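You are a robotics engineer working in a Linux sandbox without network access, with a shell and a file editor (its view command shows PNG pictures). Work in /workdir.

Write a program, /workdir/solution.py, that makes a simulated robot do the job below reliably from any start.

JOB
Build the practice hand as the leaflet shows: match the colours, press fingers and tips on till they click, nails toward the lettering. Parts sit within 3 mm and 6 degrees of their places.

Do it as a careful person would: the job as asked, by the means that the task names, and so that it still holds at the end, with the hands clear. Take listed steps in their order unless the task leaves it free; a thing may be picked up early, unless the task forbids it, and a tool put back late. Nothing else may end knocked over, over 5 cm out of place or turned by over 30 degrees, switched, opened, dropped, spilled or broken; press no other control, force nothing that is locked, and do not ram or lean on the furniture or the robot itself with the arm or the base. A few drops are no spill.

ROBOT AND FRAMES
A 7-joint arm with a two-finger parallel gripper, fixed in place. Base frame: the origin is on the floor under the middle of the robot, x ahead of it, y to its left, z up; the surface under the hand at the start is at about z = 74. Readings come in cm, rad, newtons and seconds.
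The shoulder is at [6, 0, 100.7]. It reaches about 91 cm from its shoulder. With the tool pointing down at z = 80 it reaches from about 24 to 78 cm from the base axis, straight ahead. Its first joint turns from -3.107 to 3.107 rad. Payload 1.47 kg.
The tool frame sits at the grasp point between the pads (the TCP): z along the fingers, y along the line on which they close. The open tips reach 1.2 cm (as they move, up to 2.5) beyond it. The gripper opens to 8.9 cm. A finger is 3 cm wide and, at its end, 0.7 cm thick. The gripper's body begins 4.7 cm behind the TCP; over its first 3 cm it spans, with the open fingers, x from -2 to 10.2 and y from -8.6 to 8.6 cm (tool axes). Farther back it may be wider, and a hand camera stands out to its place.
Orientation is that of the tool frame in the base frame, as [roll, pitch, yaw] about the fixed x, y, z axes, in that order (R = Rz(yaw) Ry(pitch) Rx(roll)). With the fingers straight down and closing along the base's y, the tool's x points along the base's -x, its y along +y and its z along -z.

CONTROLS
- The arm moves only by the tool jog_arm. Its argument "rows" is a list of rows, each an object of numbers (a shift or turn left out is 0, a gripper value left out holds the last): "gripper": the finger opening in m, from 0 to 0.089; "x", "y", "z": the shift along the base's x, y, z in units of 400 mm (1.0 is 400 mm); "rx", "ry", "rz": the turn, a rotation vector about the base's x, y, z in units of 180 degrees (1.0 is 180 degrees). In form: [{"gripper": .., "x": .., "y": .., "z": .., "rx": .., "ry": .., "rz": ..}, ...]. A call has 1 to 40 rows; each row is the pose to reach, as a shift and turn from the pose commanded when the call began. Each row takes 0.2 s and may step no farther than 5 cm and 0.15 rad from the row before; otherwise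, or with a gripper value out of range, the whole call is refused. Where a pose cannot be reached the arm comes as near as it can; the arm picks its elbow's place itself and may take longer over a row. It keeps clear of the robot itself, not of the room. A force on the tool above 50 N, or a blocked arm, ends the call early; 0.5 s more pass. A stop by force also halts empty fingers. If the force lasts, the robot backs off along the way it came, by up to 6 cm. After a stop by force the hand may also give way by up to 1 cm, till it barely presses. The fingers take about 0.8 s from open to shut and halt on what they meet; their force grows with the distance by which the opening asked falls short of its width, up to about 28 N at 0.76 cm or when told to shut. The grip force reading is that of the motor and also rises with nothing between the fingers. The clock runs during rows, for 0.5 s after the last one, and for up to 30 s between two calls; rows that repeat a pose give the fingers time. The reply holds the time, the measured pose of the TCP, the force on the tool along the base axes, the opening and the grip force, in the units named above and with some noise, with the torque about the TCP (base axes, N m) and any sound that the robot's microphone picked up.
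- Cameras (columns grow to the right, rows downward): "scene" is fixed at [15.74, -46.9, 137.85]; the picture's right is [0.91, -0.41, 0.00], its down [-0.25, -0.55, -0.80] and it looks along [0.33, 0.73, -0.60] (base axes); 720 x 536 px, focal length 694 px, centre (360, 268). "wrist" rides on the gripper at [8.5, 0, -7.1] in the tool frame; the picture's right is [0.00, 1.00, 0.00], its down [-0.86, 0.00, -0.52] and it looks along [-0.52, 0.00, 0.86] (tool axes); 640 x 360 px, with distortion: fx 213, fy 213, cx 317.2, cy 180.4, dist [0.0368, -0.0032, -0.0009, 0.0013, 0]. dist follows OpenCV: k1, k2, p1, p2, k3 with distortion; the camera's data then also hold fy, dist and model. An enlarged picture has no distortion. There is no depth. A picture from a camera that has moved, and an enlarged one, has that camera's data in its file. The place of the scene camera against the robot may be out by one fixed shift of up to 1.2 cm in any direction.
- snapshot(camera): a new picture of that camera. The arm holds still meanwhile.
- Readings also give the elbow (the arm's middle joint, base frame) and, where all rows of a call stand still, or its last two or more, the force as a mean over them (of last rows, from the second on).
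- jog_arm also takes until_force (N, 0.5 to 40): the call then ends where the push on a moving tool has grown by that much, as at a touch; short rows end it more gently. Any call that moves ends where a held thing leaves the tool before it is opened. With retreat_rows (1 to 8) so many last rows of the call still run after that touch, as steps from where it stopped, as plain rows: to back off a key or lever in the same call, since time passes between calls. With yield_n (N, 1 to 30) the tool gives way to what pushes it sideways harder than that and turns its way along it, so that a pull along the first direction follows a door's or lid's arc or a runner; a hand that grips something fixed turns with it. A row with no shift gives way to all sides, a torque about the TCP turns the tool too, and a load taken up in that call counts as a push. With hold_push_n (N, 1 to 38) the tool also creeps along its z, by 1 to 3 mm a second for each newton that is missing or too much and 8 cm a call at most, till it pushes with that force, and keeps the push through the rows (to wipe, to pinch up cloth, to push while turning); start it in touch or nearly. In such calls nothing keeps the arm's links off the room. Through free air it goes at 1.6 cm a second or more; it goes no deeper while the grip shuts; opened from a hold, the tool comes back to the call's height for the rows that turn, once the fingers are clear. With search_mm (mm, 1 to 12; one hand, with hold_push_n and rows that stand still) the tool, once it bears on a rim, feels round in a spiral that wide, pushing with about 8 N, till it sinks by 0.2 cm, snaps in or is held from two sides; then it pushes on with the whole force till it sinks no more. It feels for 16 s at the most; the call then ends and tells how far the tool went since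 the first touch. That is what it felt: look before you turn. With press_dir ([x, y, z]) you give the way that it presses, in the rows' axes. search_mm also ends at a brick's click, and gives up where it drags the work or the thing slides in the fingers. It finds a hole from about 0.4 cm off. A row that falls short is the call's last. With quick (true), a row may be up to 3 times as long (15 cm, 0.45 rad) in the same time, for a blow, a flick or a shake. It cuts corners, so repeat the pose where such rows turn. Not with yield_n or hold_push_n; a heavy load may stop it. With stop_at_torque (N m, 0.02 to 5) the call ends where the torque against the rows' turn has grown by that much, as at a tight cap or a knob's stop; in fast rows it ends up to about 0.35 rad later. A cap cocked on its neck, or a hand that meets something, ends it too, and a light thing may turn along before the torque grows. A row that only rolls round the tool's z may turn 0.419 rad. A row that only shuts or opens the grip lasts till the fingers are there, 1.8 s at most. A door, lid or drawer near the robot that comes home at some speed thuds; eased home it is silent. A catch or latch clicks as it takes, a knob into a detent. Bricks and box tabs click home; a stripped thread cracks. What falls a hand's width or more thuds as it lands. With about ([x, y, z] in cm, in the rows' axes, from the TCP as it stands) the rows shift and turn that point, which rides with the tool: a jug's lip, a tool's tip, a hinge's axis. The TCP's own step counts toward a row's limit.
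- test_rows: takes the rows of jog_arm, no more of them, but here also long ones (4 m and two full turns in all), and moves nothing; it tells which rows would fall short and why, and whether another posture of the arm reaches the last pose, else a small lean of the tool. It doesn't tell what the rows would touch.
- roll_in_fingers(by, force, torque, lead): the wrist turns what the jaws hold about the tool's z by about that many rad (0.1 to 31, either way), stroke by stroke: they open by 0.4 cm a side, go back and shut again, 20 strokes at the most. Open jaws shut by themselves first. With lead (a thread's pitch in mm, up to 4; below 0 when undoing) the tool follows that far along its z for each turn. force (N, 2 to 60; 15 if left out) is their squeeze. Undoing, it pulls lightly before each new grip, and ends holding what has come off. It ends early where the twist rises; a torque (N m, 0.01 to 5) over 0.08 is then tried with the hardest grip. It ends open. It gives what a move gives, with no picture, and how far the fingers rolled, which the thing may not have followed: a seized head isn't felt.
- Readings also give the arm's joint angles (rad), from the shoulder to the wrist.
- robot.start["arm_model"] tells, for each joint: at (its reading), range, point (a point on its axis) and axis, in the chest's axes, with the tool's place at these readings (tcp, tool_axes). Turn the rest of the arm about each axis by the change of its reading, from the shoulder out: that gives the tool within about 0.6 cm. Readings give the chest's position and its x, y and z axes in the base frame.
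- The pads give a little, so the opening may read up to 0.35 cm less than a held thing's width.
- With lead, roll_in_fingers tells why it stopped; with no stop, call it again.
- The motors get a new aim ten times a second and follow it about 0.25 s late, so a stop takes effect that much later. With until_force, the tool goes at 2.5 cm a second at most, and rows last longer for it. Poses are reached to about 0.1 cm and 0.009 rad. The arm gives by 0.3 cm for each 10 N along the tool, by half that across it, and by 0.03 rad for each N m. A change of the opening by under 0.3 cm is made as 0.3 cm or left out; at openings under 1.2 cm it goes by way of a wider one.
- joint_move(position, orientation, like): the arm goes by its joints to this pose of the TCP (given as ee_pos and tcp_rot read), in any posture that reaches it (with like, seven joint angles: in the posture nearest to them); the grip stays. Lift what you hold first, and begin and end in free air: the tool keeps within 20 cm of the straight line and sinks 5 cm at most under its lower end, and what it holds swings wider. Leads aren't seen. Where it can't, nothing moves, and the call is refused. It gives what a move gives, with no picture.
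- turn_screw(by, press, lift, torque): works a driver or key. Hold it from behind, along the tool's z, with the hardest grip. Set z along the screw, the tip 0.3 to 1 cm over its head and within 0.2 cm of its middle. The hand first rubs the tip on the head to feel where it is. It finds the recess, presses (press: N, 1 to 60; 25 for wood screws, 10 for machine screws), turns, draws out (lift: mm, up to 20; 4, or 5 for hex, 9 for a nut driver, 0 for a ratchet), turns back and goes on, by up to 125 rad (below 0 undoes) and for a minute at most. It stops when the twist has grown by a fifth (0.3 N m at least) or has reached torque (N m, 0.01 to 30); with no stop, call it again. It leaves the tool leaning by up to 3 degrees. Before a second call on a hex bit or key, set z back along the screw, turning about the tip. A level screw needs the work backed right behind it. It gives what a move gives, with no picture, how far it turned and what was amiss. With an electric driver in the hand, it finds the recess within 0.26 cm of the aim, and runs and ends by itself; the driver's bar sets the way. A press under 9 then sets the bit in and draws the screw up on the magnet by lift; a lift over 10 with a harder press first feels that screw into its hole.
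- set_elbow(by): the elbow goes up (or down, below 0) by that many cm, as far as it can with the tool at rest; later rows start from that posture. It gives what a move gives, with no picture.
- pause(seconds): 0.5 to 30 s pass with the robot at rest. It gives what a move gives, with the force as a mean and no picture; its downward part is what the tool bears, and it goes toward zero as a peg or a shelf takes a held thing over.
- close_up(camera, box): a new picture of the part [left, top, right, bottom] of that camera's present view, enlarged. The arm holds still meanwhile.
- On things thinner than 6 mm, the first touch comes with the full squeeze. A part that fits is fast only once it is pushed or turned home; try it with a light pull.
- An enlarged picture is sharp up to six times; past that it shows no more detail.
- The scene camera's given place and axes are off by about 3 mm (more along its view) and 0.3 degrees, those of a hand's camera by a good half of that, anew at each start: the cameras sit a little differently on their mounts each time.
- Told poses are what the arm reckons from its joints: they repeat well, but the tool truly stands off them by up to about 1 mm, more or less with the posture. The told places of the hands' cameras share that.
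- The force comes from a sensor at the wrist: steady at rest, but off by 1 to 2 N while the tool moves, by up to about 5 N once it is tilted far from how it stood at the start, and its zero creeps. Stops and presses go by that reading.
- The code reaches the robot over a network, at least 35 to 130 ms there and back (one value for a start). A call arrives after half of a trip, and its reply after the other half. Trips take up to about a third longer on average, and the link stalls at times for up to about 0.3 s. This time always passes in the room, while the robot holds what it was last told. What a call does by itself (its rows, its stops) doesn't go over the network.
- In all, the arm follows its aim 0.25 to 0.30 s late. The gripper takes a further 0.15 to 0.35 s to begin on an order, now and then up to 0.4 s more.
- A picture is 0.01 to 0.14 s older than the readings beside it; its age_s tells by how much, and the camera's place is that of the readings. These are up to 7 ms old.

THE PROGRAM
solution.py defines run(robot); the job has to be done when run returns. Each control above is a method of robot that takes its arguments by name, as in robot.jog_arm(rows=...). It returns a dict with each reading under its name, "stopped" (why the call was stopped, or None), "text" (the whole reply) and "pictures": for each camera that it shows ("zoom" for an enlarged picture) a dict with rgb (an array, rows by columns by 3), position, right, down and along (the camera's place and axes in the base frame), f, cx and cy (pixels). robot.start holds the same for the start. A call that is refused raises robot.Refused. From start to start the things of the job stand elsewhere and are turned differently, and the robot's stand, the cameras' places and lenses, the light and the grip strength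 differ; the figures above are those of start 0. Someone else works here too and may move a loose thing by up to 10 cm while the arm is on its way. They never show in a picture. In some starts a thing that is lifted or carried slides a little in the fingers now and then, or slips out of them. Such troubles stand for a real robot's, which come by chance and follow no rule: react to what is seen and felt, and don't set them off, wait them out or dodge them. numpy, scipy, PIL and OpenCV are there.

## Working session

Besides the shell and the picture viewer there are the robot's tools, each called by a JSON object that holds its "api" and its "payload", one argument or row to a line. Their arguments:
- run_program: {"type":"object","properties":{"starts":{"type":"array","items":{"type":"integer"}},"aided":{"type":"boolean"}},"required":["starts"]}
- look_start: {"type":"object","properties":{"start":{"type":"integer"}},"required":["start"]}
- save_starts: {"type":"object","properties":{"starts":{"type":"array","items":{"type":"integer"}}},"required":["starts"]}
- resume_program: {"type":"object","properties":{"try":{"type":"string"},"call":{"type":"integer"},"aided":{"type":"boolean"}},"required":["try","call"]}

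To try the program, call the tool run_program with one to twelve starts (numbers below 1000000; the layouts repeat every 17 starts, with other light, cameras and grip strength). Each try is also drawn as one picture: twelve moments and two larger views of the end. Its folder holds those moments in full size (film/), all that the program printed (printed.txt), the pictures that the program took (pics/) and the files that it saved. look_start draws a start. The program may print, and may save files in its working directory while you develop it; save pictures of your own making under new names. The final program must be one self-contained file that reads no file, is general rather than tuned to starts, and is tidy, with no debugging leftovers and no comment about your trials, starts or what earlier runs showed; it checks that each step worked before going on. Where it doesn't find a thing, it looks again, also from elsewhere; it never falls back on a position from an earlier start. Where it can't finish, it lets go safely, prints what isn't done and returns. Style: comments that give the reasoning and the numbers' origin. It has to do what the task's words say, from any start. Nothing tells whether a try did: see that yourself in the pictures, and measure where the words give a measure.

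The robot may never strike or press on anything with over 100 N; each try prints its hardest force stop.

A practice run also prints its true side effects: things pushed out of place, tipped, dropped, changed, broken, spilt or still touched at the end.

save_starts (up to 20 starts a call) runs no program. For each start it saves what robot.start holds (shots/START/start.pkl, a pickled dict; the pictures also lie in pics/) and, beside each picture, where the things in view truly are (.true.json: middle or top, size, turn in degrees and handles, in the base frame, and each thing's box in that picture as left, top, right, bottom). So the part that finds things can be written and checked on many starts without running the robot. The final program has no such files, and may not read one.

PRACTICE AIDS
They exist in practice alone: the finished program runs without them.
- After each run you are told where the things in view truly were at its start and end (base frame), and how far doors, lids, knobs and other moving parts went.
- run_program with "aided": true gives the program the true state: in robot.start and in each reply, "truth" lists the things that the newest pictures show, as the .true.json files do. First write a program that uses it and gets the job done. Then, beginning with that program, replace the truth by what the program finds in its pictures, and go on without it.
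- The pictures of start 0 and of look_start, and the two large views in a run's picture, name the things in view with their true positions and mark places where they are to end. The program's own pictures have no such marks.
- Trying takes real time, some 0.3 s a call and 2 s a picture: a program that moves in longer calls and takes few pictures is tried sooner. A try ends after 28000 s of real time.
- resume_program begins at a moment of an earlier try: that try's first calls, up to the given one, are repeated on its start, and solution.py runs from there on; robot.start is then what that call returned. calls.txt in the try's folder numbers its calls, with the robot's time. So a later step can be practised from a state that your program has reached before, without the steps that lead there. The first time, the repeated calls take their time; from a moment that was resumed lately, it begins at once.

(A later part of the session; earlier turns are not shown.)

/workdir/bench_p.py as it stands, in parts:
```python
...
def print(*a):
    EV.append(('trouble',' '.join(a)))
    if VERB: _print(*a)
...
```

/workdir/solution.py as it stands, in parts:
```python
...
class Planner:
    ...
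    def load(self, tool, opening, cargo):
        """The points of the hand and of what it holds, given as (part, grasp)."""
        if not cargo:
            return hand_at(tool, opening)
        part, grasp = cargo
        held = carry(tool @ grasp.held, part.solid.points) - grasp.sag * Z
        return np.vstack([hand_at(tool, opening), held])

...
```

```bash
cd /workdir && md5sum solution.py view/final_v1.py runs/066_start500/solution.py && for r in runs/066_*; do echo $r $(grep -c slipped $r/printed.txt) $(grep -c -i thud $r/calls.txt); done; head -5 runs/066_start501/calls.txt
```

```text
cc4781c1cd1df05f0ea4e2043882b2b3  solution.py
cc4781c1cd1df05f0ea4e2043882b2b3  view/final_v1.py
cc4781c1cd1df05f0ea4e2043882b2b3  runs/066_start500/solution.py
runs/066_start500 3 0
runs/066_start501 4 0
runs/066_start502 0 0
runs/066_start503 2 0
runs/066_start504 0 0
runs/066_start505 0 0
runs/066_start506 0 0
runs/066_start507 0 0
runs/066_start508 0 0
runs/066_start509 0 0
runs/066_start510 3 0
runs/066_start511 3 0
1 1.2 s pause
2 1.3 s close_up
3 2.5 s jog_arm
4 5.2 s jog_arm
5 7.9 s jog_arm
```

View /workdir/runs/066_start503/film.png

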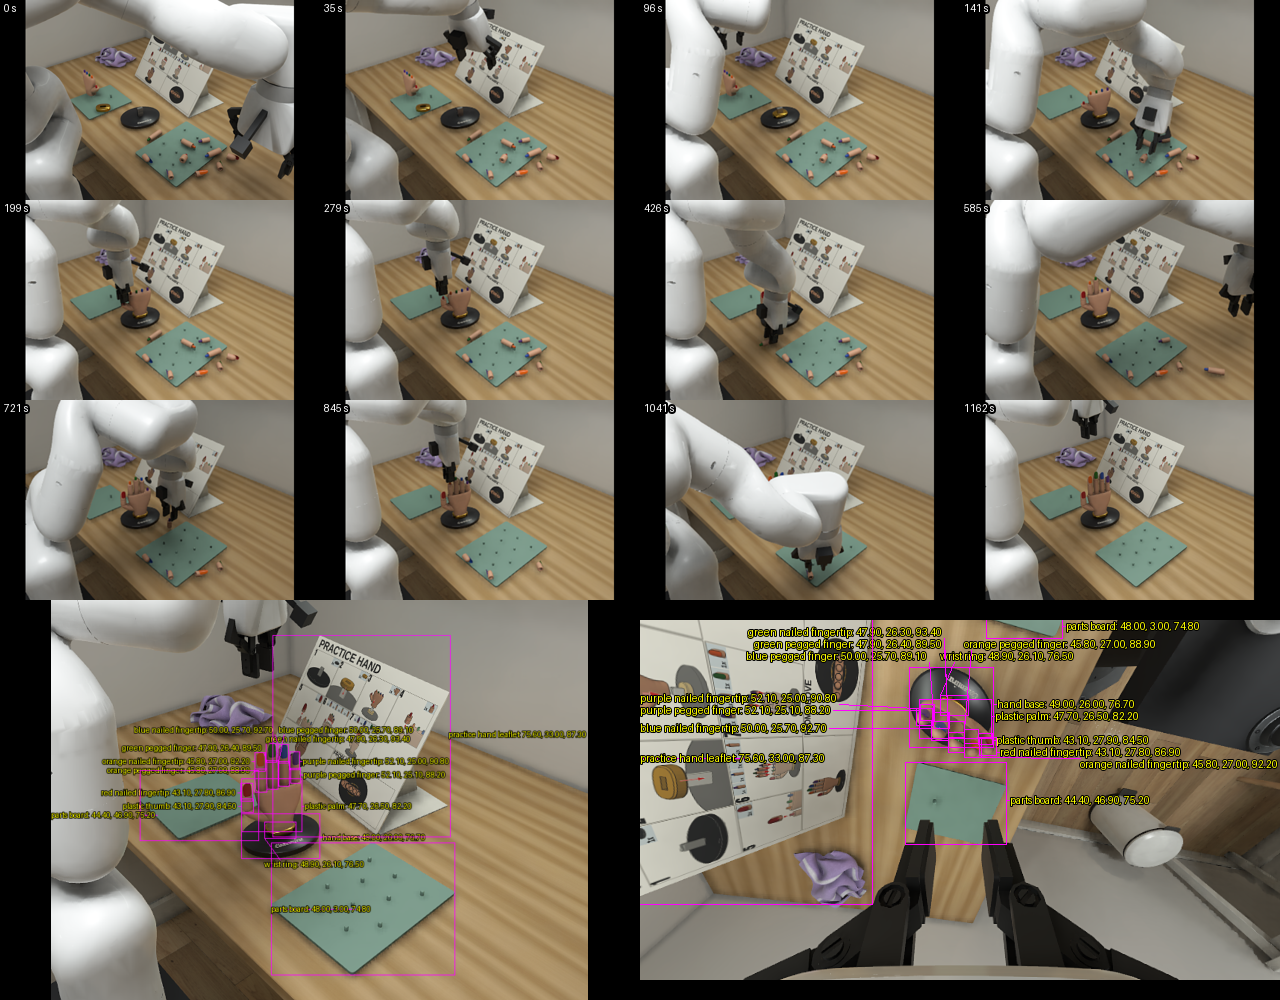

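{"api": "run_program", "payload": {
  "starts": [512,513,514,515,516],
  "aided": false
}}

```text
start 512: the program ran to its end; ended at 1044 s after 930 calls; force stops 0; side effects: none; picture: runs/067_start512/film.png
truly, at the start (base frame, cm): hand base middle [49.6, 19.7, 76.7], turned -35.0 degrees; wrist ring middle [45.6, 51.0, 75.5], turned -29.0 degrees; plastic palm middle [50.1, 37.9, 79.8], turned 167.0 degrees; plastic thumb middle [47.3, 1.6, 75.8], turned -68.0 degrees; red nailed fingertip middle [40.8, 1.0, 76.6], turned -90.0 degrees; orange pegged finger middle [45.0, -17.2, 74.9], turned 73.0 degrees; orange nailed fingertip middle [51.9, -3.5, 75.6], turned -39.0 degrees; green pegged finger middle [40.4, 5.2, 75.7], turned -156.0 degrees; green nailed fingertip middle [37.3, -3.2, 75.6], turned -65.0 degrees; blue pegged finger middle [52.2, -7.6, 75.7], turned -62.0 degrees; blue nailed fingertip middle [52.0, 4.9, 75.6], turned -24.0 degrees; purple pegged finger middle [56.1, -14.3, 74.8], turned -53.0 degrees; purple nailed fingertip middle [45.6, -10.1, 75.5], turned -88.0 degrees; parts board middle [47.6, 42.4, 75.2], turned -91.0 degrees
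truly, at the end (base frame, cm): hand base middle [49.6, 19.7, 76.7], turned -35.0 degrees; wrist ring middle [49.6, 19.7, 76.5], turned -34.0 degrees; plastic palm middle [48.5, 20.4, 82.2], turned -35.0 degrees; plastic thumb middle [44.6, 23.2, 84.5], turned 100.0 degrees; red nailed fingertip middle [44.5, 23.2, 86.8], turned -37.0 degrees; orange pegged finger middle [46.9, 21.5, 88.9], turned -166.0 degrees; orange nailed fingertip middle [46.9, 21.5, 92.2], turned -35.0 degrees; green pegged finger middle [48.7, 20.3, 89.5], turned 95.0 degrees; green nailed fingertip middle [48.7, 20.2, 93.4], turned -35.0 degrees; blue pegged finger middle [50.5, 19.0, 89.1], turned 44.0 degrees; blue nailed fingertip middle [50.5, 19.0, 92.7], turned -36.0 degrees; purple pegged finger middle [52.3, 17.7, 88.2], turned -118.0 degrees; purple nailed fingertip middle [52.3, 17.7, 90.8], turned -34.0 degrees; practice hand leaflet middle [75.5, 21.7, 87.3], turned -89.0 degrees; parts board middle [48.0, -2.0, 74.8], turned -90.0 degrees
The hand is built.

start 513: the program ran to its end; ended at 1151 s after 985 calls; force stops 0; side effects: none; picture: runs/067_start513/film.png
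truly, at the start (base frame, cm): hand base middle [26.3, 53.0, 76.7], turned 127.0 degrees; wrist ring middle [24.4, 75.4, 75.5], turned 150.0 degrees; plastic palm middle [14.4, 82.9, 79.8], turned -66.0 degrees; plastic thumb middle [50.6, 25.5, 75.0], turned -29.0 degrees; red nailed fingertip middle [51.7, 46.9, 75.7], turned 16.0 degrees; orange pegged finger middle [45.3, 49.0, 75.7], turned -132.0 degrees; orange nailed fingertip middle [43.4, 45.6, 75.6], turned 45.0 degrees; green pegged finger middle [45.3, 55.7, 75.7], turned 13.0 degrees; green nailed fingertip middle [56.1, 33.4, 74.8], turned 92.0 degrees; blue pegged finger middle [60.6, 35.5, 74.9], turned 50.0 degrees; blue nailed fingertip middle [34.3, 37.0, 75.6], turned -68.0 degrees; purple pegged finger middle [59.8, 40.4, 74.8], turned -23.0 degrees; purple nailed fingertip middle [45.2, 42.2, 75.5], turned -1.0 degrees; parts board middle [46.0, 43.1, 74.8], turned -45.0 degrees
truly, at the end (base frame, cm): hand base middle [26.3, 53.0, 76.7], turned 127.0 degrees; wrist ring middle [26.3, 53.0, 76.5], turned -53.0 degrees; plastic palm middle [27.1, 51.9, 82.2], turned 127.0 degrees; plastic thumb middle [30.0, 48.1, 84.5], turned 32.0 degrees; red nailed fingertip middle [30.0, 48.1, 86.8], turned 127.0 degrees; orange pegged finger middle [28.3, 50.4, 88.9], turned -131.0 degrees; orange nailed fingertip middle [28.3, 50.4, 92.2], turned 125.0 degrees; green pegged finger middle [26.9, 52.1, 89.5], turned 102.0 degrees; green nailed fingertip middle [27.0, 52.2, 93.4], turned 126.0 degrees; blue pegged finger middle [25.6, 53.9, 89.1], turned 46.0 degrees; blue nailed fingertip middle [25.6, 53.9, 92.7], turned 127.0 degrees; purple pegged finger middle [24.3, 55.7, 88.2], turned 95.0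 degrees; purple nailed fingertip middle [24.3, 55.7, 90.8], turned 127.0 degrees; practice hand leaflet middle [53.4, 71.7, 87.3], turned -48.0 degrees; parts board middle [46.0, 43.1, 74.8], turned -45.0 degrees; parts board middle [14.5, 74.6, 75.2], turned -45.0 degrees
The hand is built.

start 514: the program ran to its end; ended at 1157 s after 992 calls; force stops 0; side effects: none; picture: runs/067_start514/film.png
truly, at the start (base frame, cm): hand base middle [19.5, 57.7, 76.7], turned -62.0 degrees; wrist ring middle [-0.1, 59.4, 75.3], turned 166.0 degrees; plastic palm middle [4.8, 81.5, 79.8], turned -68.0 degrees; plastic thumb middle [46.1, 28.4, 75.0], turned 59.0 degrees; red nailed fingertip middle [47.1, 34.6, 75.0], turned 109.0 degrees; orange pegged finger middle [42.7, 33.9, 75.7], turned 139.0 degrees; orange nailed fingertip middle [41.8, 25.6, 74.8], turned -42.0 degrees; green pegged finger middle [15.6, 30.6, 74.9], turned -158.0 degrees; green nailed fingertip middle [31.2, 32.1, 75.6], turned 75.0 degrees; blue pegged finger middle [35.9, 38.1, 75.7], turned 59.0 degrees; blue nailed fingertip middle [20.4, 31.7, 74.9], turned 160.0 degrees; purple pegged finger middle [40.7, 36.0, 75.6], turned 57.0 degrees; purple nailed fingertip middle [47.2, 32.5, 74.8], turned 158.0 degrees
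truly, at the end (base frame, cm): hand base middle [12.9, 51.7, 76.7], turned -62.0 degrees; wrist ring middle [12.9, 51.7, 76.5], turned 118.0 degrees; plastic palm middle [12.2, 52.9, 82.2], turned -62.0 degrees; plastic thumb middle [9.9, 57.2, 84.5], turned 33.0 degrees; red nailed fingertip middle [9.9, 57.2, 86.8], turned -60.0 degrees; orange pegged finger middle [11.3, 54.6, 88.9], turned 35.0 degrees; orange nailed fingertip middle [11.3, 54.6, 92.2], turned -61.0 degrees; green pegged finger middle [12.4, 52.7, 89.5], turned 69.0 degrees; green nailed fingertip middle [12.3, 52.7, 93.4], turned -60.0 degrees; blue pegged finger middle [13.4, 50.8, 89.1], turned 72.0 degrees; blue nailed fingertip middle [13.4, 50.7, 92.7], turned -60.0 degrees; purple pegged finger middle [14.5, 48.8, 88.2], turned -24.0 degrees; purple nailed fingertip middle [14.4, 48.8, 90.9], turned -61.0 degrees; parts board middle [4.2, 70.5, 75.2], turned -45.0 degrees
Trying again: the base has moved
The hand is built.

start 515: the program ran to its end; ended at 1144 s after 967 calls; force stops 0; side effects: none; picture: runs/067_start515/film.png
truly, at the start (base frame, cm): hand base middle [30.1, 60.8, 76.7], turned 49.0 degrees; wrist ring middle [10.4, 65.4, 75.5], turned 15.0 degrees; plastic palm middle [8.5, 77.6, 79.8], turned -135.0 degrees; plastic thumb middle [48.2, 51.0, 75.8], turned -131.0 degrees; red nailed fingertip middle [53.2, 33.5, 74.9], turned 73.0 degrees; orange pegged finger middle [45.1, 39.4, 75.7], turned -97.0 degrees; orange nailed fingertip middle [42.6, 30.8, 75.6], turned -110.0 degrees; green pegged finger middle [45.7, 57.6, 75.5], turned 70.0 degrees; green nailed fingertip middle [58.6, 36.4, 74.8], turned -130.0 degrees; blue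 pegged finger middle [47.4, 26.5, 74.9], turned -121.0 degrees; blue nailed fingertip middle [40.1, 52.2, 74.9], turned -123.0 degrees; purple pegged finger middle [48.2, 45.6, 75.6], turned -89.0 degrees; purple nailed fingertip middle [52.3, 28.0, 74.7], turned 91.0 degrees; parts board middle [15.5, 72.4, 75.2], turned -44.0 degrees
truly, at the end (base frame, cm): hand base middle [30.2, 60.8, 76.7], turned 49.0 degrees; wrist ring middle [30.2, 60.7, 76.5], turned 50.0 degrees; plastic palm middle [29.2, 59.7, 82.2], turned 47.0 degrees; plastic thumb middle [25.9, 56.2, 84.5], turned -164.0 degrees; red nailed fingertip middle [25.9, 56.2, 86.8], turned 48.0 degrees; orange pegged finger middle [27.9, 58.3, 88.9], turned -54.0 degrees; orange nailed fingertip middle [27.9, 58.3, 92.2], turned 46.0 degrees; green pegged finger middle [29.4, 59.9, 89.5], turned -110.0 degrees; green nailed fingertip middle [29.4, 59.9, 93.4], turned 47.0 degrees; blue pegged finger middle [30.9, 61.5, 89.1], turned -59.0 degrees; blue nailed fingertip middle [30.9, 61.5, 92.7], turned 48.0 degrees; purple pegged finger middle [32.4, 63.1, 88.2], turned -103.0 degrees; purple nailed fingertip middle [32.4, 63.1, 90.8], turned 48.0 degrees; parts board middle [15.5, 72.4, 75.2], turned -44.0 degrees; parts board middle [46.0, 43.1, 74.8], turned -45.0 degrees; practice hand leaflet middle [51.9, 77.2, 87.3], turned -52.0 degrees
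The hand is built.

start 516: the program ran to its end; ended at 1198 s after 1000 calls; force stops 0; side effects: none; picture: runs/067_start516/film.png
truly, at the start (base frame, cm): hand base middle [22.0, 59.6, 76.7], turned 39.0 degrees; wrist ring middle [9.1, 72.1, 75.5], turned 74.0 degrees; plastic palm middle [17.3, 77.3, 79.8], turned 168.0 degrees; plastic thumb middle [42.8, 44.4, 75.8], turned -112.0 degrees; red nailed fingertip middle [50.0, 38.0, 75.0], turned 1.0 degrees; orange pegged finger middle [32.6, 42.2, 75.7], turned -2.0 degrees; orange nailed fingertip middle [34.1, 34.4, 75.6], turned -19.0 degrees; green pegged finger middle [25.3, 42.0, 75.7], turned -77.0 degrees; green nailed fingertip middle [38.8, 45.5, 75.6], turned -144.0 degrees; blue pegged finger middle [45.9, 32.5, 74.9], turned 35.0 degrees; blue nailed fingertip middle [30.6, 50.1, 74.9], turned -121.0 degrees; purple pegged finger middle [54.2, 38.9, 74.8], turned -133.0 degrees; purple nailed fingertip middle [53.0, 34.5, 74.8], turned 15.0 degrees
truly, at the end (base frame, cm): hand base middle [22.0, 59.6, 76.7], turned 39.0 degrees; wrist ring middle [21.9, 59.5, 76.5], turned 40.0 degrees; plastic palm middle [20.9, 58.7, 82.2], turned 39.0 degrees; plastic thumb middle [17.1, 55.6, 84.5], turned 154.0 degrees; red nailed fingertip middle [17.2, 55.6, 86.8], turned 37.0 degrees; orange pegged finger middle [19.4, 57.5, 88.9], turned -175.0 degrees; orange nailed fingertip middle [19.4, 57.4, 92.2], turned 38.0 degrees; green pegged finger middle [21.1, 58.9, 89.5], turned -121.0 degrees; green nailed fingertip middle [21.1, 58.8, 93.4], turned 40.0 degrees; blue pegged finger middle [22.8, 60.3, 89.1], turned -32.0 degrees; blue nailed fingertip middle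 [22.8, 60.2, 92.7], turned 39.0 degrees; purple pegged finger middle [24.5, 61.6, 88.2], turned -15.0 degrees; purple nailed fingertip middle [24.5, 61.6, 90.8], turned 40.0 degrees; practice hand leaflet middle [46.0, 75.5, 87.3], turned -41.0 degrees; parts board middle [8.9, 75.7, 75.2], turned -41.0 degrees; parts board middle [38.9, 43.1, 74.8], turned -45.0 degrees
Trying again: too little room to take the red finger that way
The hand is built.
```

View /workdir/runs/067_start514/film.png

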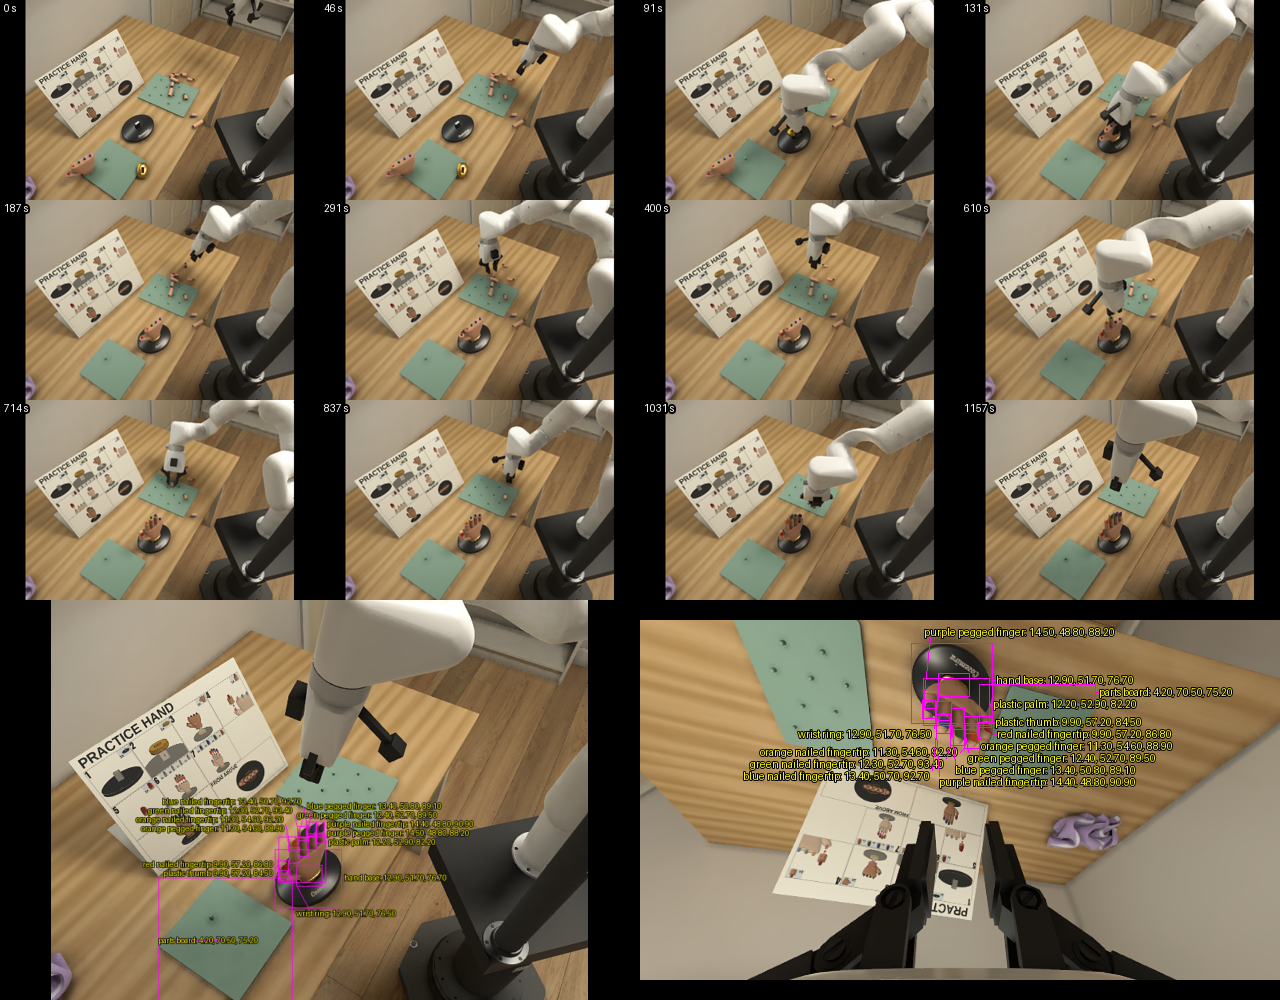

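```bash
cd /workdir && md5sum solution.py runs/067_start514/solution.py && cat runs/06[67]_*/printed.txt | sort | uniq -c | sort -rn; grep -l slipped runs/06[67]_*/printed.txt | wc -l; cat runs/06[67]_*/printed.txt | grep -c slipped; ls runs/067_start514/film; ls runs/067_start514/pics | head -8; python3 - <<'EOF'
import json,glob
for f in sorted(glob.glob('/workdir/runs/067_start514/pics/*.json'))[:60:3]:
    j=json.load(open(f)); print(f[-18:], [round(v,1) for v in j['position']])
EOF
```

```text
cc4781c1cd1df05f0ea4e2043882b2b3  solution.py
cc4781c1cd1df05f0ea4e2043882b2b3  runs/067_start514/solution.py
     17 The hand is built.
      3 Trying again: the ring has slipped from the jaws
      3 Trying again: the purple tip has slipped from the jaws
      3 Trying again: the green tip has slipped from the jaws
      2 Trying again: too little room to take the red tip that way
      2 Trying again: too little room to take the orange tip that way
      2 Trying again: the green tip has slid in the jaws
      2 Trying again: the blue tip has slipped from the jaws
      1 Trying again: too little room to take the red finger that way
      1 Trying again: too little room to take the purple tip that way
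      1 Trying again: the ring is not on its seat
      1 Trying again: the red tip has slipped from the jaws
      1 Trying again: the red finger has slipped from the jaws
      1 Trying again: the purple finger has moved
      1 Trying again: the orange tip has slipped from the jaws
      1 Trying again: the orange tip has slid in the jaws
      1 Trying again: the blue finger has slipped from the jaws
      1 Trying again: the base has moved
5
15
00_0s.png
01_46s.png
02_91s.png
03_131s.png
04_187s.png
05_291s.png
06_400s.png
07_610s.png
08_714s.png
09_837s.png
10_1031s.png
11_1157s.png
000_scene.json
000_scene.png
000_wrist.json
000_wrist.png
002_zoom.json
002_zoom.png
009_zoom.json
009_zoom.png
ics/000_scene.json [-34.0, 60.1, 162.7]
pics/009_zoom.json [20.3, 54.4, 116.5]
pics/020_zoom.json [12.5, 71.1, 116.5]
pics/023_zoom.json [12.5, 71.1, 116.5]
pics/028_zoom.json [-3.7, 70.8, 116.5]
pics/031_zoom.json [-3.7, 70.8, 116.5]
pics/038_zoom.json [42.4, 34.2, 116.4]
pics/044_zoom.json [29.8, 43.9, 116.5]
pics/047_zoom.json [29.8, 43.9, 116.5]
pics/056_zoom.json [47.2, 32.6, 97.7]
pics/066_zoom.json [19.5, 58.0, 116.5]
pics/069_zoom.json [19.5, 58.0, 116.5]
pics/077_zoom.json [-0.1, 59.7, 97.3]
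pics/083_zoom.json [-8.7, 62.0, 95.4]
pics/090_zoom.json [-10.1, 59.9, 85.8]
ics/1004_zoom.json [14.5, 49.0, 105.0]
ics/1010_zoom.json [52.4, 26.9, 95.8]
ics/1020_zoom.json [57.7, 20.6, 85.7]
pics/102_zoom.json [8.8, 59.3, 90.4]
ics/1039_zoom.json [-0.7, 53.4, 109.0]
```

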